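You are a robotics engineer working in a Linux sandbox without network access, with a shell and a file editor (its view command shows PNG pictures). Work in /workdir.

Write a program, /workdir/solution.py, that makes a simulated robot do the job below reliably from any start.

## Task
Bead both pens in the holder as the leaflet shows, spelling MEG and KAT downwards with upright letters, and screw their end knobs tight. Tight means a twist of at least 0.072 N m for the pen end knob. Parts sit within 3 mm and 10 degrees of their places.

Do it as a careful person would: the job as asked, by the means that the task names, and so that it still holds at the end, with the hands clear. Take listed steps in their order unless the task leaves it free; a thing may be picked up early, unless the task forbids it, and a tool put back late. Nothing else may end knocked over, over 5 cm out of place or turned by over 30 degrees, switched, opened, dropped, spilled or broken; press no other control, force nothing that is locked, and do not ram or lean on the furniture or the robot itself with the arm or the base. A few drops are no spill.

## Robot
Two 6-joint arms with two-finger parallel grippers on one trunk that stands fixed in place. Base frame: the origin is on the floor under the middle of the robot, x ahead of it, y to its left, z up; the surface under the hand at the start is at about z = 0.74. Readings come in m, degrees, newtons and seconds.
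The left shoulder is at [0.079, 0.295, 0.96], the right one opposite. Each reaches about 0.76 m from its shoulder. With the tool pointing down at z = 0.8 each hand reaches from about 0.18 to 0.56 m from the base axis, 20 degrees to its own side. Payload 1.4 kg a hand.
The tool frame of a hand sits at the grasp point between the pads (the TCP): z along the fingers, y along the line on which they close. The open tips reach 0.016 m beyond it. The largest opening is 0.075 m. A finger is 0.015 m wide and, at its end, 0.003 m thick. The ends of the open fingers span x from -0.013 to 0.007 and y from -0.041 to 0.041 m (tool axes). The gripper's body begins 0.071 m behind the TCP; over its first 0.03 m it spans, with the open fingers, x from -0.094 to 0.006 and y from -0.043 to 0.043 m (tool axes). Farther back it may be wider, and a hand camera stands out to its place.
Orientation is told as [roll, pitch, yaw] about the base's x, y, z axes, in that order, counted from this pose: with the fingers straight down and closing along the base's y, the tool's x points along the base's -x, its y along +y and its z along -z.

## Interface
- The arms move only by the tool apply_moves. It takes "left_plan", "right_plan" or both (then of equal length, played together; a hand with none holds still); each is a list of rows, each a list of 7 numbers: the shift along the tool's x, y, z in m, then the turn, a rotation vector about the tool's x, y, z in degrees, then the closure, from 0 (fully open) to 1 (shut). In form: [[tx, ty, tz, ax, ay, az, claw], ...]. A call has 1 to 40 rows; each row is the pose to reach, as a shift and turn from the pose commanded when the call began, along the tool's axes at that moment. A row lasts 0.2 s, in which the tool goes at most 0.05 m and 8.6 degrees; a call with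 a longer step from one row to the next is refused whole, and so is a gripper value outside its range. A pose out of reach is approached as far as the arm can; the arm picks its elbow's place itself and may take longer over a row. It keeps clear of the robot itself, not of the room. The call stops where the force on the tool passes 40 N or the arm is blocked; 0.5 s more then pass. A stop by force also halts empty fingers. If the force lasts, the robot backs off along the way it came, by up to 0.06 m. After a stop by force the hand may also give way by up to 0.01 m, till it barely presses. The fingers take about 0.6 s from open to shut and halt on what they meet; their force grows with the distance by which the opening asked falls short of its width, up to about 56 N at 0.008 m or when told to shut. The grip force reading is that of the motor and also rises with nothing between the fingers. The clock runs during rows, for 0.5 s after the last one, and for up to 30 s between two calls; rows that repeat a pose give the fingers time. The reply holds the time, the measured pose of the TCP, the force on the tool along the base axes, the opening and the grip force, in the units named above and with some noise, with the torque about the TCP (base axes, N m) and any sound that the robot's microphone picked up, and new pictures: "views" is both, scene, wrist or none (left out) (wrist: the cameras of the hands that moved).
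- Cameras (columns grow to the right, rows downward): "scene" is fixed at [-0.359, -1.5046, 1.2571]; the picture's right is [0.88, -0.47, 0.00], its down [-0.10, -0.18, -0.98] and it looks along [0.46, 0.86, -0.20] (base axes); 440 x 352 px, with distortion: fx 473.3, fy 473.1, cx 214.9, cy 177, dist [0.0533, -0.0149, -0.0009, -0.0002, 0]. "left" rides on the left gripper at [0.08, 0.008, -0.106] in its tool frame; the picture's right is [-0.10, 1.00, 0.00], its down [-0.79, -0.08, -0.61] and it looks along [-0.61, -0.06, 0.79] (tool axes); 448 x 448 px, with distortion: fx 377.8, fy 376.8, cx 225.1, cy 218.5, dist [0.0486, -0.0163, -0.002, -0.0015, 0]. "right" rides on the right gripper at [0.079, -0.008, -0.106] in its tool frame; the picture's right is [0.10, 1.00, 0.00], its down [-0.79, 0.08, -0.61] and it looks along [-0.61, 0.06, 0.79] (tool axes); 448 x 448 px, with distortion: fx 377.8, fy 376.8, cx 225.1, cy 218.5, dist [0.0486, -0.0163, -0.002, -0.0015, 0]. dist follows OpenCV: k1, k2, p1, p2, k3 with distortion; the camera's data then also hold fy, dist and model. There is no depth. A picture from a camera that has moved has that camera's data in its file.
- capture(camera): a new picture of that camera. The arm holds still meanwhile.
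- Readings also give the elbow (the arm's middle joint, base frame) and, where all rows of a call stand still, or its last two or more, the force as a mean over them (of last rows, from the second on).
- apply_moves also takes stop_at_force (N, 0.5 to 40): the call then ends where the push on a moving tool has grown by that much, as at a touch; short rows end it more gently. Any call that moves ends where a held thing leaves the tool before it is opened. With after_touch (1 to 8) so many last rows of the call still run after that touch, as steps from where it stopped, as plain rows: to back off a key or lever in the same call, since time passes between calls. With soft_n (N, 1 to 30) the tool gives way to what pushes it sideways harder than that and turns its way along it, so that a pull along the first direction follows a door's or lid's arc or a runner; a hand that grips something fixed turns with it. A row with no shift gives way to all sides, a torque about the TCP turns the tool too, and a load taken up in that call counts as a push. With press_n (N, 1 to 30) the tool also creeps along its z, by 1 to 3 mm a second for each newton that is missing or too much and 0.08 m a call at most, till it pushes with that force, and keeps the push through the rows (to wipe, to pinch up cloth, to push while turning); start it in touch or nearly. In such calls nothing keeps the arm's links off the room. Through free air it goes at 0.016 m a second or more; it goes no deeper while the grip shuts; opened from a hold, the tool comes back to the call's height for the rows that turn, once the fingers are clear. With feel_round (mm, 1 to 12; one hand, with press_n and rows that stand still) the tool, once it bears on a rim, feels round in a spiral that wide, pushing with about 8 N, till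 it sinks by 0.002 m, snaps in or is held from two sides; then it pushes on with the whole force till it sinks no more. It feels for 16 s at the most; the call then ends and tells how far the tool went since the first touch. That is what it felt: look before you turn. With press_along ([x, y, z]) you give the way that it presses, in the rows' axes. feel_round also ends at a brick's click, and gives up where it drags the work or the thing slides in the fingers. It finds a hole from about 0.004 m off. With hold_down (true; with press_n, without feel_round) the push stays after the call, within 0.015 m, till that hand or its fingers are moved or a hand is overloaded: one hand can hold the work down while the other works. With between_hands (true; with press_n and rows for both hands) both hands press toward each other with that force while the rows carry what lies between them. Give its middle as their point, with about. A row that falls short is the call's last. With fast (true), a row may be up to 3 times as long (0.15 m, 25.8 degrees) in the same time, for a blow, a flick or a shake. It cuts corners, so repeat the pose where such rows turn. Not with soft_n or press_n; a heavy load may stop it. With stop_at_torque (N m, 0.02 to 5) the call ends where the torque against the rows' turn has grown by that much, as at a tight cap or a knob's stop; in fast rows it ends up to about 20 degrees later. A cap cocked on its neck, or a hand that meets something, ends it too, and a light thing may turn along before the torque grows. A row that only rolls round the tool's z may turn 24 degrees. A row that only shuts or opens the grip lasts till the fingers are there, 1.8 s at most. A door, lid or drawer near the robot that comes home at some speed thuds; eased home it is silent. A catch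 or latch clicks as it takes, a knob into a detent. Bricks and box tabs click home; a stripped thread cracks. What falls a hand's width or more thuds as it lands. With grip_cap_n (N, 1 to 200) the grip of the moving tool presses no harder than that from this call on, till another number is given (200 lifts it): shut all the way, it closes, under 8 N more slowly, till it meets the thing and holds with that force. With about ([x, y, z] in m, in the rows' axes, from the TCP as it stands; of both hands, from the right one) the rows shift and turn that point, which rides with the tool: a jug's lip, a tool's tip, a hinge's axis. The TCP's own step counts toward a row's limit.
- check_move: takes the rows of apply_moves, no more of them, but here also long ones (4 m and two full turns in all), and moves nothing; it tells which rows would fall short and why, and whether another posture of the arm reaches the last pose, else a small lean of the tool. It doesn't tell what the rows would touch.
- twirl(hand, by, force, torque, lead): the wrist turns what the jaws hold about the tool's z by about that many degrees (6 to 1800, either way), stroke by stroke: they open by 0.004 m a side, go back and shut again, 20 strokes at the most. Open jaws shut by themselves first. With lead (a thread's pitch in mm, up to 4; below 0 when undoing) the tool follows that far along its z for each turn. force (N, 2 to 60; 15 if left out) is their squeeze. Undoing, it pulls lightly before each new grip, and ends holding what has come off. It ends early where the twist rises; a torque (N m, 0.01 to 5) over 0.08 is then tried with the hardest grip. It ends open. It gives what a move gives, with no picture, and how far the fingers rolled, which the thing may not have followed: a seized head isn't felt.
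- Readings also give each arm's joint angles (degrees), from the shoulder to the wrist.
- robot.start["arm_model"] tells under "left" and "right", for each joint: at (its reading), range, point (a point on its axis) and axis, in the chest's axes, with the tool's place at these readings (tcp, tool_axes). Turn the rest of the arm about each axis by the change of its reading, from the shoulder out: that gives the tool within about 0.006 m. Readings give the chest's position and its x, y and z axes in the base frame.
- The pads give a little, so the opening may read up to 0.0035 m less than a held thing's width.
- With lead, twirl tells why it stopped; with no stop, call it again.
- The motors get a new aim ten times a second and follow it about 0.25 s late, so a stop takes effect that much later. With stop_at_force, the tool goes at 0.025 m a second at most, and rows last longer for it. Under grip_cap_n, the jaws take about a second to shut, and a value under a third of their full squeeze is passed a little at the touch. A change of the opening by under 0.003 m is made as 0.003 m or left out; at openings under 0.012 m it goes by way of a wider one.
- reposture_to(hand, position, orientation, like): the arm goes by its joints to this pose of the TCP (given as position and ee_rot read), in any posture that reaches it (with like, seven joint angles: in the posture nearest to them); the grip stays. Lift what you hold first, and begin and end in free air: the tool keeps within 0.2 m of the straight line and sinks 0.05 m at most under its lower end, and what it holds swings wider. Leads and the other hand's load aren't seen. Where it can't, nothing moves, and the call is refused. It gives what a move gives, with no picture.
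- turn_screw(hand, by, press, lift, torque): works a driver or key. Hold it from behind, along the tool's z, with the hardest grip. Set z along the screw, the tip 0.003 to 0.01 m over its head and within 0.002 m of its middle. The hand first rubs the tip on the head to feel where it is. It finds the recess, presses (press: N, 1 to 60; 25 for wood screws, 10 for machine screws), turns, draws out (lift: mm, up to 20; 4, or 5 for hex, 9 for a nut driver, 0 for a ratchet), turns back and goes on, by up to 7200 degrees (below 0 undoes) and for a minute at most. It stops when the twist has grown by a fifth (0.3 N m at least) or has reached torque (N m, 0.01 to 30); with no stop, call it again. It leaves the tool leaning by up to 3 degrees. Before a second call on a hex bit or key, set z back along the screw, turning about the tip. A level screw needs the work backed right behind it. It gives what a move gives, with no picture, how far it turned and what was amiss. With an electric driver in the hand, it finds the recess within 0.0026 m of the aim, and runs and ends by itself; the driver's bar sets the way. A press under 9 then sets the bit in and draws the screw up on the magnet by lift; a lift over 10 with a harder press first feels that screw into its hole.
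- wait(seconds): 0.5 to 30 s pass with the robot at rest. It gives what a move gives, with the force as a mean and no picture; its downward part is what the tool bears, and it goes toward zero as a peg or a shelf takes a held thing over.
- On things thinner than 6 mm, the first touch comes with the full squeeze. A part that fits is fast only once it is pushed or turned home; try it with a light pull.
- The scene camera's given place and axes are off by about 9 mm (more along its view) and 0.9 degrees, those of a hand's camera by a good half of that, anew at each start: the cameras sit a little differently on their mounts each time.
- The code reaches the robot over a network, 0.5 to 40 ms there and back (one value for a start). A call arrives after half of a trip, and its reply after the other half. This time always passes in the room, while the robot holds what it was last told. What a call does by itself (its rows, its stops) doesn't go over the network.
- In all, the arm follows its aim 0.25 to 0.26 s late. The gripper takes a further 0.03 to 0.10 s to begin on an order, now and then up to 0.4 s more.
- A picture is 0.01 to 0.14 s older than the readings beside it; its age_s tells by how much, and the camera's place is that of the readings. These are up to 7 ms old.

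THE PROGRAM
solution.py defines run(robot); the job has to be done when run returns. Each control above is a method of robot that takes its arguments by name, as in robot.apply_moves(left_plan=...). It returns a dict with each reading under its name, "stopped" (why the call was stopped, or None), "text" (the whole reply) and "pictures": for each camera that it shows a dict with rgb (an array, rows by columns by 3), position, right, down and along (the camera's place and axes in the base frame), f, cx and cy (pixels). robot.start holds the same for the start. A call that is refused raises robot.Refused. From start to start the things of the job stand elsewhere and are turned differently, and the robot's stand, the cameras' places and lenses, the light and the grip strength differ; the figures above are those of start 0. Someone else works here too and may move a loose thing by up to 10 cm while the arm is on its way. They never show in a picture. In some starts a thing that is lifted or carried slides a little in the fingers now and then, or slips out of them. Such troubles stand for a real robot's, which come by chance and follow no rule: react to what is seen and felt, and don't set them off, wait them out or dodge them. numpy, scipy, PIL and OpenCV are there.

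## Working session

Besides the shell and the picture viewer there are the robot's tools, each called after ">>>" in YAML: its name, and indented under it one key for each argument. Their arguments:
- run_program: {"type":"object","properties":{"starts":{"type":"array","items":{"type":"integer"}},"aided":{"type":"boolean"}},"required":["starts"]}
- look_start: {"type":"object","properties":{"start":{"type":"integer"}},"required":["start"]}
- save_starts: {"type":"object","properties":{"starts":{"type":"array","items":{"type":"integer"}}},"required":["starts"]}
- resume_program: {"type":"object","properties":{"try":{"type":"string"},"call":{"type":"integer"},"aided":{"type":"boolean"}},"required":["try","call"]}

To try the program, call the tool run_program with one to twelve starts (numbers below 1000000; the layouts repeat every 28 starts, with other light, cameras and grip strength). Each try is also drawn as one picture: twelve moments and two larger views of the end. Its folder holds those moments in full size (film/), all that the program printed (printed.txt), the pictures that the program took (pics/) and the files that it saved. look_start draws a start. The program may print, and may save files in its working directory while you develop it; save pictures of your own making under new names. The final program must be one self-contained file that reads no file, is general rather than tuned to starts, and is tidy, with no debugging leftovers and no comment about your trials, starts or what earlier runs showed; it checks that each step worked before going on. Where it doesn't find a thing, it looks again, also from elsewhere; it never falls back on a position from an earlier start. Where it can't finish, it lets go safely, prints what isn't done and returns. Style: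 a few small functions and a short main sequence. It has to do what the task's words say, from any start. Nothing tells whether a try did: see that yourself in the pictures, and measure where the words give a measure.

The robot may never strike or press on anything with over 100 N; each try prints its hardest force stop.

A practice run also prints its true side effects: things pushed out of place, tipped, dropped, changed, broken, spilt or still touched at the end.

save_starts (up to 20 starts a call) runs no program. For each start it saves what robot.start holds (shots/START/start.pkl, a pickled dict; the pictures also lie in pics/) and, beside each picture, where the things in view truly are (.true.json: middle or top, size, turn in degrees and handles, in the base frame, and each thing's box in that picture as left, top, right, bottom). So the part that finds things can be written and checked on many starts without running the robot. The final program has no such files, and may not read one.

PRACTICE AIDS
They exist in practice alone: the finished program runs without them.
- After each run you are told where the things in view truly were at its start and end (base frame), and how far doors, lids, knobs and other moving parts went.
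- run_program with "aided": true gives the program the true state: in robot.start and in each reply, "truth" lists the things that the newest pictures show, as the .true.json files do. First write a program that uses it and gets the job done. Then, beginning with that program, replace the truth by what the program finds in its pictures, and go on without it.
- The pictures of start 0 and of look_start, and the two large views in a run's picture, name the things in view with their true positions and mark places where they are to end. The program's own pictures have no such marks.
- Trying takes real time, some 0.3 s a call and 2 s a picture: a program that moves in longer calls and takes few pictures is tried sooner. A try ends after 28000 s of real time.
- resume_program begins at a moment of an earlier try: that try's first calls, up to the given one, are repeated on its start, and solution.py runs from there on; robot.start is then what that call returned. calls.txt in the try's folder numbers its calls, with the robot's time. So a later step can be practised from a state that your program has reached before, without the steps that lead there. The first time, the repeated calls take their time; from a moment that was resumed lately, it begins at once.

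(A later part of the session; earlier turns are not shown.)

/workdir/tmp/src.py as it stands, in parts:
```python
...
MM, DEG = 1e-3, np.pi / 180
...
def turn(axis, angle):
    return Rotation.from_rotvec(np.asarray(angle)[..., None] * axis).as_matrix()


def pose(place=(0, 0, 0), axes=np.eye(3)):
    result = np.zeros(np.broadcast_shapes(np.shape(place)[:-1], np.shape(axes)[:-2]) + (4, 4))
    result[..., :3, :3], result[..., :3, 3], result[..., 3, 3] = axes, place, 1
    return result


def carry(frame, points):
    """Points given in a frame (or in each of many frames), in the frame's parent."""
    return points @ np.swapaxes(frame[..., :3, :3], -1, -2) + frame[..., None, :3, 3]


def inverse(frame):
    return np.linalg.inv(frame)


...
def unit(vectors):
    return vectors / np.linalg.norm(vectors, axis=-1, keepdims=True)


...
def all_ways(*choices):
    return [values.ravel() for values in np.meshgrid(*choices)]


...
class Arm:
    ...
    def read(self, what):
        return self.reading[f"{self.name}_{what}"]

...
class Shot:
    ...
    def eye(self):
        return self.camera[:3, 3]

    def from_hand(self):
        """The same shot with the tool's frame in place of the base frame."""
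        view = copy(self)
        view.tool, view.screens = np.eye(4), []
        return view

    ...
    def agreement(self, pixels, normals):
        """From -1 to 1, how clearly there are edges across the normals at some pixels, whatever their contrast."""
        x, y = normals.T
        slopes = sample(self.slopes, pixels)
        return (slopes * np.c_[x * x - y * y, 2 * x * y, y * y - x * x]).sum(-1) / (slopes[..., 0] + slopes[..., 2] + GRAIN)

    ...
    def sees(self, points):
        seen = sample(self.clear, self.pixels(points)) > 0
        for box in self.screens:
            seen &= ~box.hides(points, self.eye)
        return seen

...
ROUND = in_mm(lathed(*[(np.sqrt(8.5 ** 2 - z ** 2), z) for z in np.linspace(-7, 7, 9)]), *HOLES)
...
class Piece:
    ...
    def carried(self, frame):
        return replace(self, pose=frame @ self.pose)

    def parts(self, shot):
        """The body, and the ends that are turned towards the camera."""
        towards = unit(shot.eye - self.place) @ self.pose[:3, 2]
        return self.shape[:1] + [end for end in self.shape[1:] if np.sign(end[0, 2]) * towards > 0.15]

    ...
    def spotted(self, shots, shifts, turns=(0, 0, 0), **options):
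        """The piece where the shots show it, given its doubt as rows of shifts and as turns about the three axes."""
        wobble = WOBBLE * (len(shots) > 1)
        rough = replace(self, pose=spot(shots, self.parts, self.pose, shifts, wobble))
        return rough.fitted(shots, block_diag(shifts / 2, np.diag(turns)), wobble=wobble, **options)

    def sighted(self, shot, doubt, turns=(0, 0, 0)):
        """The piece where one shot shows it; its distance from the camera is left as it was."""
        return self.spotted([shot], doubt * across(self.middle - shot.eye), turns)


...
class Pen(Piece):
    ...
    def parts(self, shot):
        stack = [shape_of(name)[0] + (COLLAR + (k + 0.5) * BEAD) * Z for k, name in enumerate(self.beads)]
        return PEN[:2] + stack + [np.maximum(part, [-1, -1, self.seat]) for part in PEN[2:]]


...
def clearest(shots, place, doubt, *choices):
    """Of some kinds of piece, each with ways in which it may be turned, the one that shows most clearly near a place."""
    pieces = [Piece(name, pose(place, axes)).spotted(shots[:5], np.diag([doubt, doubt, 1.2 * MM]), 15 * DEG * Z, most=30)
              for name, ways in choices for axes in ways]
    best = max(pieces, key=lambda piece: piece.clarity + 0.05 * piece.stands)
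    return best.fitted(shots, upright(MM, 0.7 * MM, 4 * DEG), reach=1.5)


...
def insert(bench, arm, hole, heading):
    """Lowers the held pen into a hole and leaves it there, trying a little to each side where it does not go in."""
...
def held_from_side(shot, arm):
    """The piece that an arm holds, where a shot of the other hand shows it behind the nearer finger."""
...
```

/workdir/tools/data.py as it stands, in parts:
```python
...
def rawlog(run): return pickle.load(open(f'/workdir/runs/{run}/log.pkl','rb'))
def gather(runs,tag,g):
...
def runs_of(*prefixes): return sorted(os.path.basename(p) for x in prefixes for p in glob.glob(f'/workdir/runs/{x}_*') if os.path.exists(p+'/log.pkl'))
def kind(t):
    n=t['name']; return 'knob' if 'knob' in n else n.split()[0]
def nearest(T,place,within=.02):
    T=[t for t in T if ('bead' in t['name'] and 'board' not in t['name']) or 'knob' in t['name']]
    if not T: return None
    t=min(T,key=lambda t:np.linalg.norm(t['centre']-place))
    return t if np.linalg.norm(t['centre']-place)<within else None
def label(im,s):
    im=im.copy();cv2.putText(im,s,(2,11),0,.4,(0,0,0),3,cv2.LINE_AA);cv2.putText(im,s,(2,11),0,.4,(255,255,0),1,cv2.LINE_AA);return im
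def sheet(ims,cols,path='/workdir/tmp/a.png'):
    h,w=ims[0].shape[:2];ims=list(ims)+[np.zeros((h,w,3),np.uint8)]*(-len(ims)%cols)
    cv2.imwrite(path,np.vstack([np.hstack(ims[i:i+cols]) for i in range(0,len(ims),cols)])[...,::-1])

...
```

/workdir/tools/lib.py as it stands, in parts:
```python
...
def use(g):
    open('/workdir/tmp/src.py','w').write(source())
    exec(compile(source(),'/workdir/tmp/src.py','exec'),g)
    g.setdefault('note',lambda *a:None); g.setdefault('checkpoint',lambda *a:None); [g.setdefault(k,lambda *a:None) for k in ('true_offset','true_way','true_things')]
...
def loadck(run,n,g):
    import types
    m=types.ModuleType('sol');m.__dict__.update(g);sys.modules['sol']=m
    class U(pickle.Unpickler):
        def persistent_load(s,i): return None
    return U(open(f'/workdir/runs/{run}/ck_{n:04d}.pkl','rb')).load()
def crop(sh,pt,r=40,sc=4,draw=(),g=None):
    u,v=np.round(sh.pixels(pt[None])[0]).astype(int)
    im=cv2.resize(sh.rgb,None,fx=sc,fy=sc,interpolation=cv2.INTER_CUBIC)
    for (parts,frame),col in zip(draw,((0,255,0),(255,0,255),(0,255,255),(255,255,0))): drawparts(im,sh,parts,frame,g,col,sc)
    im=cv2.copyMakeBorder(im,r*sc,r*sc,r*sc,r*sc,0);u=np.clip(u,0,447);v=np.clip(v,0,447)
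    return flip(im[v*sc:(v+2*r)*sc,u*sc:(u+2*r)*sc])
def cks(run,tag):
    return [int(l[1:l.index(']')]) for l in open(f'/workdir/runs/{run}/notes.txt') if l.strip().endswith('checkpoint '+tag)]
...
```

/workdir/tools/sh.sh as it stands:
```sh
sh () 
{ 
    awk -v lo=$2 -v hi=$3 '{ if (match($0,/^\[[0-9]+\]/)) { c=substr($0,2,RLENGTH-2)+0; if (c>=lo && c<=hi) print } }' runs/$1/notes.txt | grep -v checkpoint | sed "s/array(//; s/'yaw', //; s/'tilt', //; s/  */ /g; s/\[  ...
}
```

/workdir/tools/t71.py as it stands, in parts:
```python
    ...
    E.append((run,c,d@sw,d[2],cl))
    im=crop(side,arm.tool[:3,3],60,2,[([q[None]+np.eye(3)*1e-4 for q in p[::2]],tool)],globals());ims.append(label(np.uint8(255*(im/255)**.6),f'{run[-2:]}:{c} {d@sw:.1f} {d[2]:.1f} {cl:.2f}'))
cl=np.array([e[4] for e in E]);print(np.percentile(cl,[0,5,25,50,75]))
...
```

```bash
cd /workdir && for r in 027_start82 027_start94; do grep "twist\|eased\|centred\|RESULT\|\] sits \(green\|yellow\|red\|blue\|purple\|orange\)" runs/$r/notes.txt | grep -v grasp | sed "s/'//g; s/  */ /g; s/, 0\.[0-9]*,/:/g; s/\.0)/)/g" | cut -c1-200; done
```

```text
[262] sits green [ 0.8 1.5 -0.2] 0.46 piece 0.56 bare 0.12 true (array([-2., -1., -0.]), yaw, -90.0, -2, tilt, 2, 1)
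[297] sits blue [-0.6 -0.6 0.1] 0.45 piece 0.66 bare 0.24 true (array([-2., -0., 0.]), yaw, 89.0, -1, tilt, 1, 1)
[363] sits yellow [ 1.5 1.5 -0.6] 0.4 piece 0.62 bare 0.08 true (array([-2., -2., 1.]), yaw: -2, tilt, 2, 1)
[397] sits purple [ 1. 1.2 -0.8] 0.41 piece 0.58 bare 0.34 true (array([-2., -2., 1.]), yaw, -180.0, 3, tilt, 2, 2)
[432] sits red [ 3.4 1.4 -1.3] 0.38 piece 0.6 bare 0.32 true (array([-4., -0., 1.]), yaw, -90.0, -2, tilt, 2, 1)
[520] sits orange [ 0.5 0.1 -0.7] 0.35 piece 0.64 bare 0.07 true (array([-3., -1., 1.]), yaw, -90.0, 0, tilt, 2, 1)
[662] twist 0 0.03 [(pi: -90), (wh: -157), (gr: -90), (ye: 0), (re: -90), (wh: 23), (pe: 133)]
[664] eased [(pi: -90), (wh: -157), (gr: -90), (ye: 0), (re: -90), (wh: 23), (pe: 133)]
[810] twist 200 0.151 [(pi: -102), (wh: -174), (gr: -108), (ye: -19), (re: -110), (wh: -1), (pe: 75)]
[812] eased [(pi: -92), (wh: -164), (gr: -98), (ye: -9), (re: -100), (wh: 9), (pe: 84)]
[826] twist 200 0.14 [(pi: -100), (wh: -172), (gr: -107), (ye: -18), (re: -109), (wh: 0), (pe: 74)]
[828] eased [(pi: -90), (wh: -162), (gr: -97), (ye: -8), (re: -99), (wh: 10), (pe: 83)]
[830] centred [(pi: -82), (wh: -154), (gr: -88), (ye: 1), (re: -90), (wh: 18), (pe: 92)]
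[886] twist 0 0.012 [(te: -151), (bl: -20), (bl: 88), (pu: 180), (or: -91), (bl: 115), (pe: 71)]
[888] eased [(te: -151), (bl: -20), (bl: 88), (pu: 180), (or: -91), (bl: 115), (pe: 71)]
[1038] twist 200 0.154 [(te: -162), (bl: -34), (bl: 71), (pu: 161), (or: -110), (bl: 91), (pe: 2)]
[1040] eased [(te: -152), (bl: -25), (bl: 81), (pu: 170), (or: -101), (bl: 101), (pe: 12)]
[1054] twist 200 0.154 [(te: -165), (bl: -38), (bl: 67), (pu: 156), (or: -115), (bl: 85), (pe: -10)]
[1056] eased [(te: -155), (bl: -28), (bl: 77), (pu: 166), (or: -105), (bl: 96), (pe: 0)]
[1058] centred [(te: -146), (bl: -19), (bl: 86), (pu: 175), (or: -96), (bl: 105), (pe: 9)]
[1077] RESULT teal [(teal: -146.0, 0), (black: -19.0, 0), (blue: 86.0, 0), (purple: 175.0, 0), (orange: -96.0, 0), (black: 105.0, 0), (pen: 9.0, 0)]
[1079] RESULT pink [(pink: -87.0, 1), (white: -159.0, 1), (green: -93.0, 1), (yellow: -4.0, 1), (red: -95.0, 1), (white: 13.0, 1), (pen: 87.0, 1)]
[241] sits green [ 1.6 2.2 -0. ] 0.46 piece 0.62 bare 0.13 true (array([-0., -1., 0.]), yaw: -1, tilt, 0, 1)
[298] sits blue [ 0.4 2.1 -0.1] 0.41 piece 0.68 bare 0.32 true (array([-0., -1., -0.]), yaw, -90.0, 0, tilt, 2, 2)
[335] sits yellow [1.4 2.2 0.2] 0.41 piece 0.64 bare 0.05 true (array([ 1.: -0.]), yaw, -92.0, -2, tilt, 0, 1)
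[390] sits purple [ 1.4 -0.7 -0.7] 0.41 piece 0.53 bare 0.29 true (array([-1., 1., 1.]), yaw, -179.0, -1, tilt, 1, 1)
[443] sits red [ 1. 0. -1.1] 0.4 piece 0.64 bare 0.04 true (array([1., 1., 1.]), yaw, 91.0, 1, tilt, 0, 1)
[470] sits orange [-0.2 -2.4 -0.4] 0.45 piece 0.06 bare 0.49 true (array([ 171., -261., -125.]), yaw, 58.0, 3, tilt, 0, 1)
[530] sits orange [-1. -2.6 -0.5] 0.33 piece 0.66 bare 0.17 true (array([1., 4., 1.]), yaw, -179.0, 1, tilt, 1, 1)
[718] twist 0 0.022 [(pi: -90), (wh: 127), (gr: 0), (ye: -89), (re: 95), (wh: -82), (pe: -147)]
[720] eased [(pi: -90), (wh: 127), (gr: 0), (ye: -89), (re: 95), (wh: -82), (pe: -147)]
[867] twist 200 0.125 [(pi: -99), (wh: 114), (gr: -15), (ye: -105), (re: 79), (wh: -150), (pe: 168)]
[869] eased [(pi: -89), (wh: 124), (gr: -5), (ye: -96), (re: 89), (wh: -140), (pe: 178)]
[883] twist 200 0.155 [(pi: -100), (wh: 113), (gr: -16), (ye: -107), (re: 77), (wh: -153), (pe: 156)]
[885] eased [(pi: -91), (wh: 122), (gr: -7), (ye: -98), (re: 86), (wh: -144), (pe: 165)]
[887] centred [(pi: -82), (wh: 131), (gr: 2), (ye: -89), (re: 95), (wh: -135), (pe: 174)]
[1037] twist 0 0.023 [(te: -151), (bl: 17), (bl: -92), (pu: 180), (or: 180), (bl: 28), (pe: 41)]
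[1039] eased [(te: -151), (bl: 17), (bl: -92), (pu: 180), (or: 180), (bl: 28), (pe: 41)]
[1189] twist 200 0.16 [(te: -160), (bl: 3), (bl: -111), (pu: 158), (or: 158), (bl: -26), (pe: -15)]
[1191] eased [(te: -151), (bl: 12), (bl: -102), (pu: 168), (or: 167), (bl: -17), (pe: -6)]
[1206] twist 200 0.17 [(te: -163), (bl: 0), (bl: -114), (pu: 154), (or: 153), (bl: -31), (pe: -27)]
[1208] eased [(te: -154), (bl: 9), (bl: -105), (pu: 163), (or: 162), (bl: -22), (pe: -18)]
[1210] centred [(te: -145), (bl: 18), (bl: -96), (pu: 173), (or: 172), (bl: -12), (pe: -9)]
```

```bash
cd /workdir && cat tools/data.py | head -60; cat tools/t56.py; cat tools/sub.py
```

```text
"""datasets from the checkpoints of aided runs"""
from lib import *
def rawlog(run): return pickle.load(open(f'/workdir/runs/{run}/log.pkl','rb'))
def gather(runs,tag,g):
    out=[]
    for run in runs:
        log=rawlog(run);base=log[0][1].get('base',0)
        for c in cks(run,tag):
            try: d=loadck(run,c,g)
            except Exception as e: continue
            if not isinstance(d[0],(list,tuple)): continue
            T=[t for n,k,r in log[max(c-base-5,0):c-base+1] for t in r.get('truth',[])]
            T=list({(t['name'],tuple(np.round(t['centre'],2))):t for t in T}.values())
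            out.append((run,c,d,T))
    return out
def runs_of(*prefixes): return sorted(os.path.basename(p) for x in prefixes for p in glob.glob(f'/workdir/runs/{x}_*') if os.path.exists(p+'/log.pkl'))
def kind(t):
    n=t['name']; return 'knob' if 'knob' in n else n.split()[0]
def nearest(T,place,within=.02):
    T=[t for t in T if ('bead' in t['name'] and 'board' not in t['name']) or 'knob' in t['name']]
    if not T: return None
    t=min(T,key=lambda t:np.linalg.norm(t['centre']-place))
    return t if np.linalg.norm(t['centre']-place)<within else None
def label(im,s):
    im=im.copy();cv2.putText(im,s,(2,11),0,.4,(0,0,0),3,cv2.LINE_AA);cv2.putText(im,s,(2,11),0,.4,(255,255,0),1,cv2.LINE_AA);return im
def sheet(ims,cols,path='/workdir/tmp/a.png'):
    h,w=ims[0].shape[:2];ims=list(ims)+[np.zeros((h,w,3),np.uint8)]*(-len(ims)%cols)
    cv2.imwrite(path,np.vstack([np.hstack(ims[i:i+cols]) for i in range(0,len(ims),cols)])[...,::-1])

def survey_shots(run,c,g):
    b,shots=loadck(run,c,g)
    if isinstance(shots,list): return b,shots
    shots=[]
    for n,k,r in loadlog(run)[1:c+1]:
        for a in b.arms:
            if a.name in r.get('pictures',{}): a.reading=r;shots.append(g['Shot'](a,r['pictures'][a.name]))
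    return b,shots
import sys,time; sys.path.insert(0,'/workdir/tools')
from data import *
use(globals())
N=[]
def note(*a): N.append(a)
D=gather(runs_of(*sys.argv[1:]),'close',globals())
done=set();ims=[]
for run,c,(shots,piece,seen),T in D:
    if isinstance(piece,Pen): continue
    t=nearest(T,piece.place,.025)
    k=kind(t) if t else None
    key=(run,k,tuple(np.round(t['centre'] if t else piece.place,2)))
    if key in done: continue
    done.add(key);t0=time.time();N.clear()
    z=.746 if t is None else t['centre'][2]-.001
    q=identify(shots,np.r_[piece.place[:2],z])
    ok='' if t is None else 'OK ' if q.name==k and q.stands==(t['tilt']<20) else 'BAD'
    print(ok,run[-2:],c,k,'noted',piece.name,'->',q.name,round(q.clarity,2),'up',q.pose[2,2].round(1),((t['centre']-q.place)/MM).round() if t else '',round(wrap(t['yaw']*DEG-yaw_of(q.pose),np.pi/2)/DEG) if t and q.shape is CUBE else '',str([a[1] for a in N]).replace('np.float64',''),round(time.time()-t0,1))
def sub(f,*pairs):
    f='/workdir/parts/'+f;s=open(f).read()
    for a,b in zip(pairs[::2],pairs[1::2]):
        assert a in s,(f,a)
        s=s.replace(a,b)
    open(f,'w').write(s)
def cut(f,a,b,new):
    f='/workdir/parts/'+f;s=open(f).read();i=s.index(a);j=s.index(b,i) if b else len(s)
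    open(f,'w').write(s[:i]+new+s[j:])
```

```bash
cd /workdir && cat > tools/t85.py <<'E'
import sys,time; sys.path.insert(0,'/workdir/tools')
from data import *
use(globals())
tips,ways=all_ways(np.arange(0,91,5)*DEG,np.arange(0,360,5)*DEG)
ROLLS=turn(Z,ways)@turn(Y,tips)
def scores_of(bead,shots):
    axes,scores=bead.pose[:3,:3]@ROLLS,0
    for shot in shots:
        place=bead.sighted(shot,MM).place
        for rim in ROUND[1:]:
            points=carry(pose(place,axes),rim)
            pixels=shot.pixels(points)
            normals=unit((np.roll(pixels,1,1)-np.roll(pixels,-1,1))@[[0,-1],[1,0]]+1e-9)
            ag=(shot.agreement(pixels.reshape(-1,2),normals.reshape(-1,2)).reshape(len(axes),-1)-.3)*shot.sees(points)
            facing=np.sign(rim[0,2])*axes[:,:,2]@unit(shot.eye-place)
            scores=scores+np.clip(facing/.5-.3,0,1)*ag.mean(1)
    return scores
out=[];ims=[]
mode=sys.argv[1]
for run in runs_of(*sys.argv[2:]):
    last=-99
    for c in cks(run,mode):
        try: d=loadck(run,c,globals())
        except Exception: continue
        if mode=='sighted':
            shots,bead,pen=d
            if bead.shape is not ROUND or c-last<12: continue
            last=c
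            v=shots[0].from_hand();v.clear=np.ones_like(shots[0].clear);bead=bead.carried(inverse(shots[0].tool));shots=[v]
        else:
            shots,_,bead=d
            if bead is None or isinstance(bead,Pen) or bead.shape is not ROUND or bead.clarity<.35: continue
            bead=replace(bead,pose=pose(bead.place))
        s=scores_of(bead,shots);near=s[tips<16*DEG].max();k=np.argmax(np.where(tips>24*DEG,s,-9))
        print(run[-2:],c,bead.name,'near %.2f far %.2f'%(near,s[k]),round(tips[k]/DEG),'!!' if s[k]>near-.1 else '',flush=True)
        if s[k]>near-.1:
            q=replace(bead,pose=bead.pose@pose(axes=ROLLS[k]))
            ims+=[label(crop(x,q.place,30,3,[(q.parts(x)[1:],q.pose)],globals()),f'{run[-2:]}:{c}') for x in shots]
if ims: sheet(ims,9)
E
python3 tools/t85.py sighted 024 026 027 | paste - - - | column -t -s$'\t' | cut -c1-170
```

```text
bash: column: command not found
```

```bash
cd /workdir && python3 tools/t85.py sighted 024 026 027 | paste - - - -| cut -c1-170
```

```text
28 261 white near 0.17 far 0.02 30 	28 293 black near 0.13 far 0.00 30 	29 129 white near 0.08 far 0.00 25 !!	29 147 white near 0.11 far 0.01 25 
29 167 white near 0.08 far 0.03 30 !!	29 184 white near 0.08 far 0.00 25 !!	29 199 white near 0.08 far 0.01 30 !!	29 217 white near 0.11 far 0.03 30 !!
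29 254 black near 0.15 far 0.01 35 	29 272 black near 0.15 far 0.00 30 	33 311 black near 0.21 far 0.02 35 	33 333 black near 0.17 far 0.02 40 
33 347 black near 0.20 far 0.01 30 	34 131 white near 0.19 far 0.01 75 	34 146 white near 0.20 far 0.01 70 	35 127 white near 0.28 far 0.00 35 
35 140 white near 0.29 far 0.00 30 	36 145 white near 0.26 far 0.00 75 	36 157 white near 0.22 far 0.00 80 	36 181 black near 0.29 far 0.02 80 
36 193 black near 0.26 far 0.02 80 	36 762 black near 0.24 far 0.00 30 	36 779 black near 0.22 far 0.01 30 	40 347 black near 0.13 far 0.03 35 
40 367 black near 0.12 far 0.01 30 	47 333 black near 0.25 far 0.01 55 	47 352 black near 0.24 far 0.03 55 	47 367 black near 0.23 far 0.01 30 
47 380 black near 0.25 far 0.01 30 	47 392 black near 0.24 far 0.01 30 	47 414 black near 0.24 far 0.01 30 	57 230 black near 0.16 far 0.10 55 !!
59 292 black near 0.06 far 0.02 25 !!	59 307 black near 0.05 far 0.02 25 !!	61 240 black near 0.23 far 0.00 30 	67 135 white near 0.33 far 0.00 25 
67 173 black near 0.15 far 0.02 35 	67 193 black near 0.13 far 0.01 35 	79 131 white near 0.20 far 0.13 45 !!	79 175 black near 0.20 far 0.01 65 
79 197 black near 0.19 far 0.00 30 	79 210 black near 0.19 far 0.00 30 	79 224 black near 0.20 far 0.02 65 	79 237 black near 0.20 far 0.01 65 
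79 250 black near 0.19 far 0.01 65 	79 300 black near 0.19 far 0.04 65 	79 312 black near 0.20 far 0.01 65 	79 924 white near 0.17 far 0.01 70 
81 201 white near 0.06 far 0.29 55 !!	81 218 white near 0.06 far 0.28 60 !!	81 233 white near 0.07 far 0.26 60 !!	81 247 white near 0.06 far 0.24 50 !!
81 259 white near 0.06 far 0.25 50 !!	82 134 white near 0.23 far 0.03 60 	82 171 black near 0.19 far 0.01 25 	82 540 white near 0.27 far 0.00 85 
82 554 white near 0.19 far 0.00 85 	82 583 black near 0.22 far 0.00 35 	82 597 black near 0.18 far 0.07 25 	84 154 white near 0.20 far 0.05 65 
84 166 white near 0.14 far 0.08 60 !!	84 198 black near 0.16 far 0.02 45 	84 213 black near 0.18 far 0.02 40 	88 139 white near 0.31 far 0.08 75 
88 151 white near 0.30 far 0.06 80 	88 167 white near 0.28 far 0.01 75 	88 180 white near 0.30 far 0.01 75 	93 157 white near 0.27 far 0.00 85 
93 171 white near 0.27 far 0.01 85 	93 187 white near 0.26 far 0.01 85 	94 132 white near 0.29 far 0.01 75 	94 173 black near 0.27 far 0.00 25 
94 566 white near 0.22 far 0.02 75 	94 602 black near 0.41 far 0.00 90 	94 618 black near 0.28 far 0.01 30 	94 632 black near 0.24 far 0.02 30 
```

View /workdir/tmp/a.png

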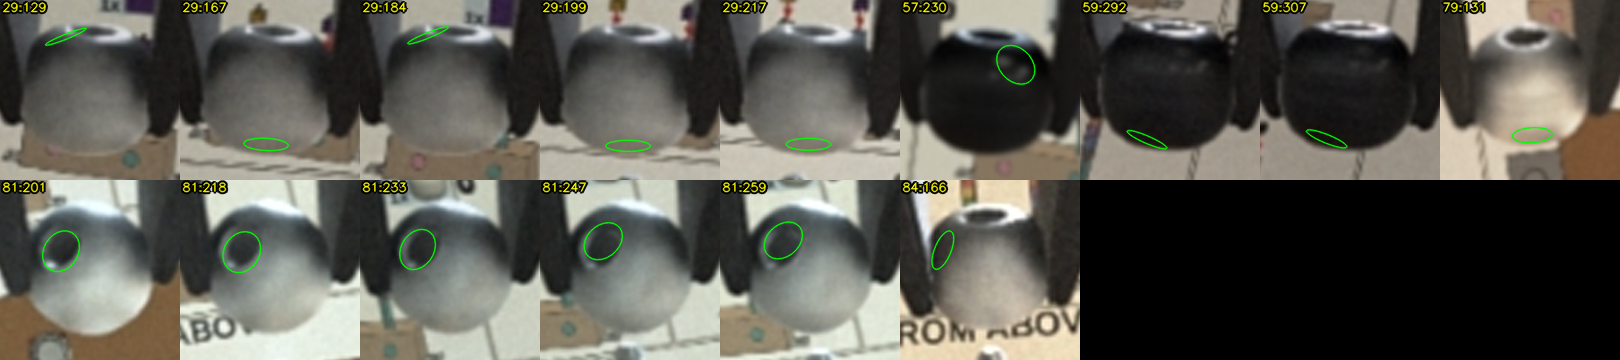

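```bash
cd /workdir && python3 tools/t85.py close 024 026 027 | paste - - - -| cut -c1-170; python3 - <<'E'
import sys; sys.path.insert(0,'tools')
from data import *
L=rawlog('027_start81');last={}
for i,(n,k,r) in enumerate(L):
    for t in r.get('truth',[]):
        if i>250 and 'white' in t['name']: print(i,t['name'],t['centre'],t['yaw'],t['tilt'])
print(len(L))
E
```

```text
47 119 white near 1.46 far 0.04 50 	47 125 white near 1.22 far 0.01 50 	47 131 teal near 1.16 far 0.09 45 	47 143 black near 0.13 far 0.33 45 !!
47 301 black near 0.68 far 0.09 45 	47 320 black near 0.44 far 0.00 30 	57 117 white near 1.30 far 0.03 50 	57 124 teal near 1.28 far 0.01 25 
57 137 white near 1.52 far 0.03 45 	57 212 black near 0.52 far 0.00 35 	59 121 white near 1.25 far 0.02 50 	59 135 teal near 0.99 far 0.01 35 
59 148 white near 0.80 far 0.03 40 	59 187 black near 0.50 far 0.01 40 	59 193 black near 0.33 far 0.04 50 	59 277 black near 0.13 far 0.12 55 !!
61 133 white near 1.08 far -0.06 85 	61 140 teal near 1.26 far 0.12 45 	61 146 white near 1.38 far 0.02 45 	61 159 black near 0.75 far 0.22 40 
61 226 black near 0.90 far 0.14 45 	66 129 white near 1.39 far 0.01 45 	66 135 teal near 0.45 far 0.03 35 	66 167 black near 0.96 far 0.17 45 
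67 124 white near 1.37 far 0.01 50 	67 162 black near 0.37 far 0.07 40 	67 632 black near 0.03 far 0.22 40 !!	67 884 black near 0.05 far 0.24 35 !!
79 119 white near 1.13 far -0.04 50 	79 158 black near 0.08 far 0.08 85 !!	79 165 black near 0.70 far 0.22 45 	79 273 black near -0.20 far 0.44 55 !!
79 290 black near 0.53 far 0.11 55 	79 913 white near 0.89 far 0.02 45 	79 948 black near 0.16 far 0.06 80 	79 1030 black near 0.11 far 0.05 80 !!
79 1123 black near 0.09 far 0.06 85 !!	79 1210 black near 0.16 far 0.04 75 	79 1297 black near 0.05 far 0.04 85 !!	81 123 white near 0.63 far 0.11 50 
81 137 white near 0.39 far 0.09 45 	81 151 white near 0.44 far 0.13 45 	81 165 white near 0.66 far 0.05 50 	81 191 white near 1.01 far 0.01 45 
82 124 white near 1.36 far -0.01 50 	82 157 black near 0.69 far -0.00 45 	82 529 white near 1.45 far 0.01 50 	82 571 black near 1.12 far -0.01 40 
84 122 white near 1.11 far 0.01 25 	84 144 white near 1.31 far -0.01 50 	84 186 black near 0.18 far 0.00 40 	84 324 black near 0.75 far 0.12 45 
84 405 black near 0.76 far 0.09 45 	84 498 black near 0.76 far 0.08 45 	84 584 black near 0.68 far 0.13 45 	88 125 white near 1.37 far 0.10 65 
88 204 black near 0.88 far 0.01 40 	88 218 black near 0.92 far 0.02 40 	88 232 black near 1.01 far 0.04 40 	88 246 black near 0.90 far 0.08 45 
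93 147 white near 1.37 far -0.00 40 	93 214 black near 0.72 far 0.12 45 	94 121 white near 1.25 far 0.01 45 	94 155 black near 0.95 far -0.01 40 
94 539 white near 0.61 far 0.01 30 	94 556 white near 0.93 far -0.03 90 	94 592 black near 0.60 far 0.20 50 	94 649 black near 0.25 far 0.32 40 !!
251 white round bead [0.33, -0.106, 0.747] 66.0 0
251 white round bead [0.548, 0.191, 0.911] 81.0 54
252 white round bead [0.33, -0.106, 0.747] 66.0 0
252 white round bead [0.556, 0.19, 0.92] 80.0 56
253 white round bead [0.33, -0.106, 0.747] 66.0 0
253 white round bead [0.556, 0.19, 0.92] 80.0 56
254 white round bead [0.33, -0.106, 0.747] 66.0 0
254 white round bead [0.556, 0.19, 0.92] 80.0 56
255 white round bead [0.33, -0.106, 0.747] 66.0 0
255 white round bead [0.556, 0.19, 0.921] 80.0 56
256 white round bead [0.33, -0.106, 0.747] 66.0 0
256 white round bead [0.553, 0.192, 0.911] 80.0 56
257 white round bead [0.33, -0.106, 0.747] 66.0 0
257 white round bead [0.553, 0.191, 0.912] 80.0 57
258 white round bead [0.33, -0.106, 0.747] 66.0 0
258 white round bead [0.553, 0.191, 0.912] 80.0 57
259 white round bead [0.33, -0.106, 0.747] 66.0 0
259 white round bead [0.553, 0.191, 0.912] 80.0 57
260 white round bead [0.33, -0.106, 0.747] 66.0 0
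260 white round bead [0.553, 0.19, 0.913] 79.0 57
261 white round bead [0.33, -0.106, 0.747] 66.0 0
261 white round bead [0.552, 0.19, 0.912] 79.0 57
262 white round bead [0.33, -0.106, 0.747] 66.0 0
262 white round bead [0.553, 0.19, 0.912] 79.0 57
263 white round bead [0.33, -0.106, 0.747] 66.0 0
263 white round bead [0.553, 0.19, 0.912] 79.0 57
264 white round bead [0.33, -0.106, 0.747] 66.0 0
264 white round bead [0.561, 0.188, 0.909] 77.0 60
265 white round bead [0.33, -0.106, 0.747] 66.0 0
265 white round bead [0.561, 0.189, 0.909] 77.0 59
266 white round bead [0.33, -0.106, 0.747] 66.0 0
266 white round bead [0.561, 0.189, 0.909] 77.0 59
267 white round bead [0.33, -0.106, 0.747] 66.0 0
267 white round bead [0.545, 0.191, 0.908] 82.0 54
268 white round bead [0.33, -0.106, 0.747] 66.0 0
268 white round bead [0.323, 0.15, 0.777] 54.0 54
269 white round bead [0.33, -0.106, 0.747] 66.0 0
269 white round bead [0.323, 0.152, 0.752] 54.0 53
270 white round bead [0.33, -0.106, 0.747] 66.0 0
270 white round bead [0.325, 0.158, 0.748] 8.0 90
271 white round bead [0.33, -0.106, 0.747] 66.0 0
271 white round bead [0.325, 0.158, 0.748] 8.0 90
272 white round bead [0.33, -0.106, 0.747] 66.0 0
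272 white round bead [0.325, 0.158, 0.748] 8.0 90
273 white round bead [0.33, -0.106, 0.747] 66.0 0
273 white round bead [0.325, 0.158, 0.748] 8.0 90
274 white round bead [0.33, -0.106, 0.747] 66.0 0
274 white round bead [0.325, 0.158, 0.748] 8.0 90
275 white round bead [0.33, -0.106, 0.747] 66.0 0
275 white round bead [0.325, 0.158, 0.748] 8.0 90
276
```

```bash
cd /workdir && cat > tools/t86.py <<'E'
import sys,time; sys.path.insert(0,'/workdir/tools')
from data import *
use(globals())
lying=list(turn(Z,np.arange(8)*np.pi/4)@turn(Y,np.pi/2))
for run,c,(shots,piece,seen),T in gather(runs_of(*sys.argv[1:]),'close',globals()):
    if isinstance(piece,Pen): continue
    t=nearest(T,seen.place+0,.035)
    if t is None or kind(t) not in('black',): continue
    place=np.r_[seen.place[:2],seen.place[2]]
    a=clearest(shots,place,1.5*MM,('black',[np.eye(3)]));b=clearest(shots,place,1.5*MM,('black',lying[:4]))
    print(run[-2:],c,'tilt',t['tilt'],'st %.2f ly %.2f'%(a.clarity,b.clarity),'!' if b.clarity>a.clarity else ' ')
E
python3 tools/t86.py 026 027 | paste - - - -; source tools/sh.sh; sh 027_start79 150 320 | grep -v "fingers\|rod \[\|views\|grasp\|hold" | cut -c1-150
```

```text
47 143 tilt 0 st 0.67 ly 0.64  	47 301 tilt 0 st 0.69 ly 0.64  	47 320 tilt 0 st 0.65 ly 0.53  	57 212 tilt 0 st 0.71 ly 0.69  
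59 187 tilt 0 st 0.63 ly 0.60  	59 193 tilt 0 st 0.55 ly 0.44  	59 277 tilt 0 st 0.52 ly 0.49  	61 159 tilt 0 st 0.67 ly 0.51  
61 226 tilt 0 st 0.70 ly 0.53  	66 167 tilt 0 st 0.66 ly 0.53  	67 162 tilt 0 st 0.68 ly 0.58  	67 632 tilt 0 st 0.69 ly 0.64  
67 884 tilt 0 st 0.57 ly 0.61 !	79 158 tilt 0 st 0.41 ly 0.46 !	79 273 tilt 90 st 0.61 ly 0.75 !	79 290 tilt 180 st 0.71 ly 0.66  
79 948 tilt 0 st 0.43 ly 0.46 !	79 1030 tilt 0 st 0.42 ly 0.46 !	79 1123 tilt 0 st 0.42 ly 0.45 !	79 1210 tilt 0 st 0.44 ly 0.44 !
79 1297 tilt 0 st 0.41 ly 0.43 !	82 157 tilt 0 st 0.57 ly 0.47  	82 571 tilt 0 st 0.64 ly 0.52  	84 186 tilt 0 st 0.46 ly 0.34  
84 324 tilt 0 st 0.69 ly 0.55  	84 405 tilt 0 st 0.68 ly 0.54  	84 498 tilt 0 st 0.69 ly 0.56  	84 584 tilt 0 st 0.66 ly 0.55  
88 204 tilt 0 st 0.47 ly 0.39  	88 218 tilt 0 st 0.50 ly 0.38  	88 232 tilt 0 st 0.50 ly 0.39  	88 246 tilt 0 st 0.54 ly 0.41  
93 214 tilt 0 st 0.69 ly 0.64  	94 155 tilt 0 st 0.63 ly 0.51  	94 592 tilt 0 st 0.71 ly 0.64  	
[158] examine black -> black [0.6934 0.0409 0.7443] [-1.4 -0.8 -1.3] up 0.0 0.46 true ([-19., -3., 3.]), 6.0, 50, 0, 90)
[165] examine black -> black [0.3562 -0.1315 0.7418] [5.9 5.1 -3.1] up 1.0 0.75 true ([-27., -6., 5.]), -138.0, 2, 0, 0)
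[167] pick black [-0.4 0.1 -0.6] 0.64 0.75
[175] way [2.2 1.4 -14.6] misfit 0 true ([2., 1., -14.]), -168.0, 1, 0)
[178] way [2. 0.5 -4. ] misfit 0 true ([0., 0., -3.]), -168.0, 2, 0)
[186] way [-0. -0.7 -6.1] misfit 0 true ([-1., -1., -5.]), -168.0, 3, 0)
[197] way [-0.8 0. -4.1] misfit 0 true ([-1., 0., -3.]), -167.0, 4, 0)
[198] lower [-0.9 0.8 1.6] [-6.6, -5.3, -1.3] False
[200] way [0.9 0.4 6. ] misfit 0 true ([1., 1., 14.]), -168.0, 4, 0)
[200] MISSED
[205] way [-0.4 2.1 -11.8] misfit 0 true ([1., 2., -11.]), -168.0, 4, 0)
[210] way [-1. 0. -4.7] misfit 0 true ([2., 0., -4.]), -167.0, 3, 0)
[213] way [0.6 0.5 -2.8] misfit 0 true ([2., 0., -4.]), -167.0, 4, 0)
[218] way [0.7 -0.5 -5.4] misfit 0 true ([2., -1., -6.]), -167.0, 4, 0)
[224] way [0.7 -1.7 -6.5] misfit 0 true ([2., -2., -6.]), -167.0, 4, 0)
[230] lower [1.2 0.2 3.1] [0.0, 0.4, 2.1] False
[232] way [-16.6 -0.5 21.8] misfit 0 true ([1., 0., 12.]), -167.0, 4, 0)
[232] MISSED
[237] way [2. 1.8 -11.5] misfit 0 true ([2., 1., -11.]), -167.0, 4, 0)
[245] way [0.8 -1.7 -6.1] misfit 0 true ([1., -2., -5.]), -166.0, 4, 0)
[250] way [-0.3 0.6 -3.9] misfit 0 true ([0., 0., -3.]), -167.0, 4, 0)
[251] lower [-0.2 -0.2 1.5] [1.1, 0.0, 1.4] False
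[253] way [4.3 0.6 9.2] misfit 0 true ([1., 1., 13.]), -166.0, 4, 0)
[253] MISSED
[254] TROUBLE the black piece does not go onto the teal pen
[256] set down black [0.2934 -0.0786 0.747 ] 0.0 h/t/r/slant [15. 40. 0. 1.]
[256] travel right [0.291 -0.084 0.782] gap -3
[266] sits black [3.9 2. -2.9] 0.59 piece 0.07 bare 0.34 true ([147., 73., -79.]), 6.0, -1, 0, 0)
[273] examine black -> black [0.2982 -0.0723 0.7436] [5.5 6.5 -3.5] up 0.0 0.75 true ([-23., -7., 4.]), -40.0, 48, 90, 90)
[275] pick black [-0.7 -0.2 -1.4] 0.6 0.75
[279] set down black [0.2934 -0.0786 0.747 ] 2.9 h/t/r/slant [45. -35. 0. 14.]
[290] examine black -> black [0.2955 -0.0784 0.7421] [2.4 0.9 -7.3] up 1.0 0.71 true ([-23., -7., 5.]), 66.0, -2, 180, 0)
[292] pick black [0.9 -0.4 0.2] 0.67 0.71
[300] way [0.8 -1.2 -13.4] misfit 0 true ([0., -1., -13.]), 9.0, 178, 0)
[304] way [0. 1.7 -4.8] misfit 0 true ([-1., 2., -3.]), 9.0, 177, 0)
[307] way [-0. 1. -5.7] misfit 0 true ([-1., 1., -4.]), 9.0, 176, 0)
[312] way [-0.6 -0.2 -6.1] misfit 0 true ([-2., 0., -4.]), 10.0, 175, 0)
[313] lower [0.5 0. 0.5] [6.2, 4.8, 0.8] False
[315] way [-0.3 0.1 12.2] misfit 0 true ([-1., 0., 15.]), 9.0, 175, 0)
[317] lower [-0.3 0.6 1. ] [1.0, -0.5, 1.4] False
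```

```bash
cd /workdir && cat > tools/t87.py <<'E'
import glob,re,sys,numpy as np
R=[]
num=lambda s:np.array([float(x) for x in re.findall(r'-?\d+\.?\d*',s)])
for f in sorted(sum((glob.glob(f'/workdir/runs/{p}*/notes.txt') for p in sys.argv[1:]),[])):
    lines=[l for l in open(f).read().splitlines() if re.search(r'\] +(hold|lower|way|MISSED|STEP|sits) ?',l)]
    for i,l in enumerate(lines[:-3]):
        if '] lower' in l and '] hold' in lines[i+1] and ' way' in lines[i+2]:
            name=lines[i+1].split()[2];res=num(re.search(r'lower \[(.*?)\]',l)[1])
            w=lines[i+2];est=num(re.search(r'way \[(.*?)\]',w)[1]);m=re.search(r'array\(\[(.*?)\]',w)
            if not m: continue
            true=num(m[1]);missed='MISSED' in lines[i+3]
            j=i-1
            while ' way' not in lines[j]: j-=1
            m=re.search(r'array\(\[(.*?)\]',lines[j]);pre=num(m[1])-num(re.search(r'way \[(.*?)\]',lines[j])[1]) if m else None
            good=np.hypot(*true[:2])<3.7 and true[2]>(0 if name=='knob' else 6)
            R.append((f.split('/')[-2][:3]+'_'+f.split('/')[-2][-2:],l.split()[0],name,good,missed,res,l.split()[-1],est,true,pre))
G=[r for r in R if r[3] and r[2]!='knob' and not r[4]]
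print(len(G),'good; residual z pct',np.percentile([r[5][2] for r in G],[50,90,100]),'xy',np.percentile([np.hypot(*r[5][:2]) for r in G],[50,90,100]),'est xy',np.percentile([np.hypot(*r[7][:2]) for r in G],[50,90,100]))
for r in R:
    if not r[3] or r[4] or r[2]=='knob' or r[5][2]>4 or np.hypot(*r[5][:2])>3: print(*r)
E
python3 tools/t87.py 024 025 026 027 | sed 's/  */ /g; s/\[ /[/g'
```

```text
74 good; residual z pct [1.3 2.4 3.7] xy [0.74479415 1.40672281 2.56320112] est xy [0.96678454 2.40582324 3.86393582]
024_36 [820] knob False False [1.3 1.2 3.8] False [0. 0.9 -1.2] [-3. 5. 0.] [-2.2 4.8 1.1]
024_36 [863] knob False False [2.6 -0.7 2.7] False [1.8 -0.2 1. ] [-86. 25. 163.] [-87.4 25.3 167.7]
024_36 [905] knob True False [-0.1 0.1 1.2] False [-0.3 -0.2 4. ] [-2. 0. 3.] [-2.9 1. 0.2]
026_47 [257] yellow True True [1.9 -0. 14.7] True [-6.4 1.4 6.8] [1. 0. 10.] [5.3 -1.1 9. ]
026_47 [378] black False True [-2.4 -1.3 2. ] False [4.4 5.6 10.4] [6. 3. 20.] [0.8 -1.2 8.4]
026_47 [520] knob True True [-0.8 -1. -1.2] False [-9.4 1.3 6.7] [1. 3. 1.] [1.2 1. -5.6]
026_47 [545] knob False True [-0.1 -0.7 2.8] False [5.8 -0.4 -5.1] [9. 0. -5.] [8.9 1.1 -6.5]
026_47 [580] knob False True [-0.1 -0. 0.2] False [-3.7 -0.1 6.5] [3. 1. -2.] [2.1 1.2 -6.9]
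026_59 [235] orange False True [-0.7 -0.9 14.4] True [0.8 1.4 -2.3] [0. 1. 0.] [-0.2 -0.2 0.1]
027_79 [198] black True True [-0.9 0.8 1.6] False [0.9 0.4 6. ] [1. 1. 14.] [-0.2 0. 1.1]
027_79 [230] black True True [1.2 0.2 3.1] False [-16.6 -0.5 21.8] [1. 0. 12.] [1.3 -0.3 0.5]
027_79 [251] black True True [-0.2 -0.2 1.5] False [4.3 0.6 9.2] [1. 1. 13.] [0.3 -0.6 0.9]
027_79 [580] yellow True True [-0.3 0.1 1.3] False [6.6 -0.6 9.2] [1. -2. 13.] [0.2 -2.1 0.9]
027_79 [602] yellow True True [-0. -0.5 0.5] False [6.8 -0.5 20.8] [1. -2. 16.] [0.7 -2.3 2.4]
027_79 [855] orange False True [6.7 2.1 11.2] False [0.6 -3. 0.4] [-2. -3. 2.] [2.3 0.1 1.4]
027_81 [226] white False True [4.6 -0.2 6.7] False [-6.4 -0.9 8.4] [-7. -1. 15.] [-0.5 -0.2 7.9]
027_81 [248] white False True [9.1 -2.5 13.6] False [-6.6 2.6 6.8] [-6. 2. 12.] [1.1 0.2 8.1]
027_81 [264] white False True [7.8 -2.1 13. ] False [-0.7 -0.1 -2.1] [-4. 1. 6.] [0.3 -0.1 6.9]
027_82 [636] knob True False [0. -1.3 1.5] False [1. -0.1 1.3] [-1. -1. 3.] [-1.2 -2.3 1.4]
027_82 [858] knob True False [1.4 1.1 3.2] False [0.1 -0. 1.3] [0. -1. 3.] [1.1 0.4 3.6]
027_88 [144] white True True [-0.6 1.2 -0.3] False [4.9 -0.7 12.9] [-1. -1. 16.] [-1.7 -0.5 0.8]
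027_88 [173] white False True [-0.7 0.5 -1.2] False [-11.9 -2.2 18.5] [-7. -2. 17.] [-3.9 0. 2.8]
027_93 [180] white False True [3. 0.5 2.7] False [-8.1 -4.8 13.3] [-6. -4. 13.] [-1.1 -1.9 2.1]
027_94 [692] knob True False [0.4 -0.9 1.4] False [0.4 0.2 1.5] [-3. 1. 3.] [-1.8 0.6 1.4]
027_94 [1011] knob True False [1.2 -0.1 1.9] False [0.4 -0.4 1.4] [1. 0. 3.] [2.9 0.1 2.6]
```

```bash
cd /workdir && cat tools/t66.py; for r in 79:580 79:602 79:230 79:251 88:144 88:173 93:180; do run=027_start${r%:*}; c=${r#*:}; awk -v c=$c -v run=$run '/checkpoint sighted/{n=substr($1,2,length($1)-2)+0; if(n>c){print run":"n; exit}}' runs/$run/notes.txt; done | tee tmp/list.txt
```

```text
import sys; sys.path.insert(0,'/workdir/tools')
from data import *
use(globals())
ims=[]
for a in sys.argv[1:]:
    run,c=a.rsplit(':',1);c=int(c);run=run if '_' in run else '024_start'+run
    shots,held,pen=loadck(run,c,globals())
    arm=shots[0].arm
    for p in (held,pen,arm.held): p.clarity=0;p.sure=False
    arm.look=lambda:shots[0];check_hold(arm);held=arm.held.carried(arm.tool)
    for shot in shots:
        piece=held if shot.arm is arm else held_from_side(shot,arm)
        sideways = unit(np.cross(pen.tip - shot.eye, Z))
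        rod = pen.spotted([shot], np.array([4 * MM * sideways, 1.5 * MM * Z]), (DEG, DEG, 0))
        im=crop(shot,rod.tip,60 if shot.arm is arm else 45,3 if shot.arm is arm else 4,[(rod.parts(shot),rod.pose),(piece.parts(shot),piece.pose)],globals())
        ims.append(label(im,f'{a} {((rod.tip-pen.tip)/MM).round(1)} {rod.clarity:.2f} {piece.clarity:.2f}'))
sheet(ims,4)
027_start79:582
027_start79:604
027_start79:232
027_start79:253
027_start88:146
027_start88:175
027_start93:182
```

```bash
cd /workdir && cat > tools/t66.py <<'E'
import sys; sys.path.insert(0,'/workdir/tools')
from data import *
use(globals())
ims=[]
for a in sys.argv[1:]:
    run,c=a.rsplit(':',1);c=int(c)
    shots,held,pen=loadck(run,c,globals())
    arm=shots[0].arm
    for shot in shots[1:]:
        piece=held if shot.arm is arm else held_from_side(shot,arm)
        sideways = unit(np.cross(pen.tip - shot.eye, Z))
        rod = pen.spotted([shot], np.array([4 * MM * sideways, 2.2 * MM * Z]), (DEG, DEG, 0))
        shot.rgb=np.uint8(255*(shot.rgb/255.)**.6)
        ims.append(label(crop(shot,pen.tip-.02*Z,110,2,[],globals()),a[-6:]))
        ims.append(label(crop(shot,pen.tip-.02*Z,110,2,[(rod.parts(shot),rod.pose),(piece.parts(shot),piece.pose)],globals()),f'{((rod.tip-pen.tip)/MM).round(1)} {rod.clarity:.2f} {piece.clarity:.2f}'))
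sheet(ims,4)
E
python3 tools/t66.py $(cat tmp/list.txt) 027_start79:579
```

```text
(no output)
```

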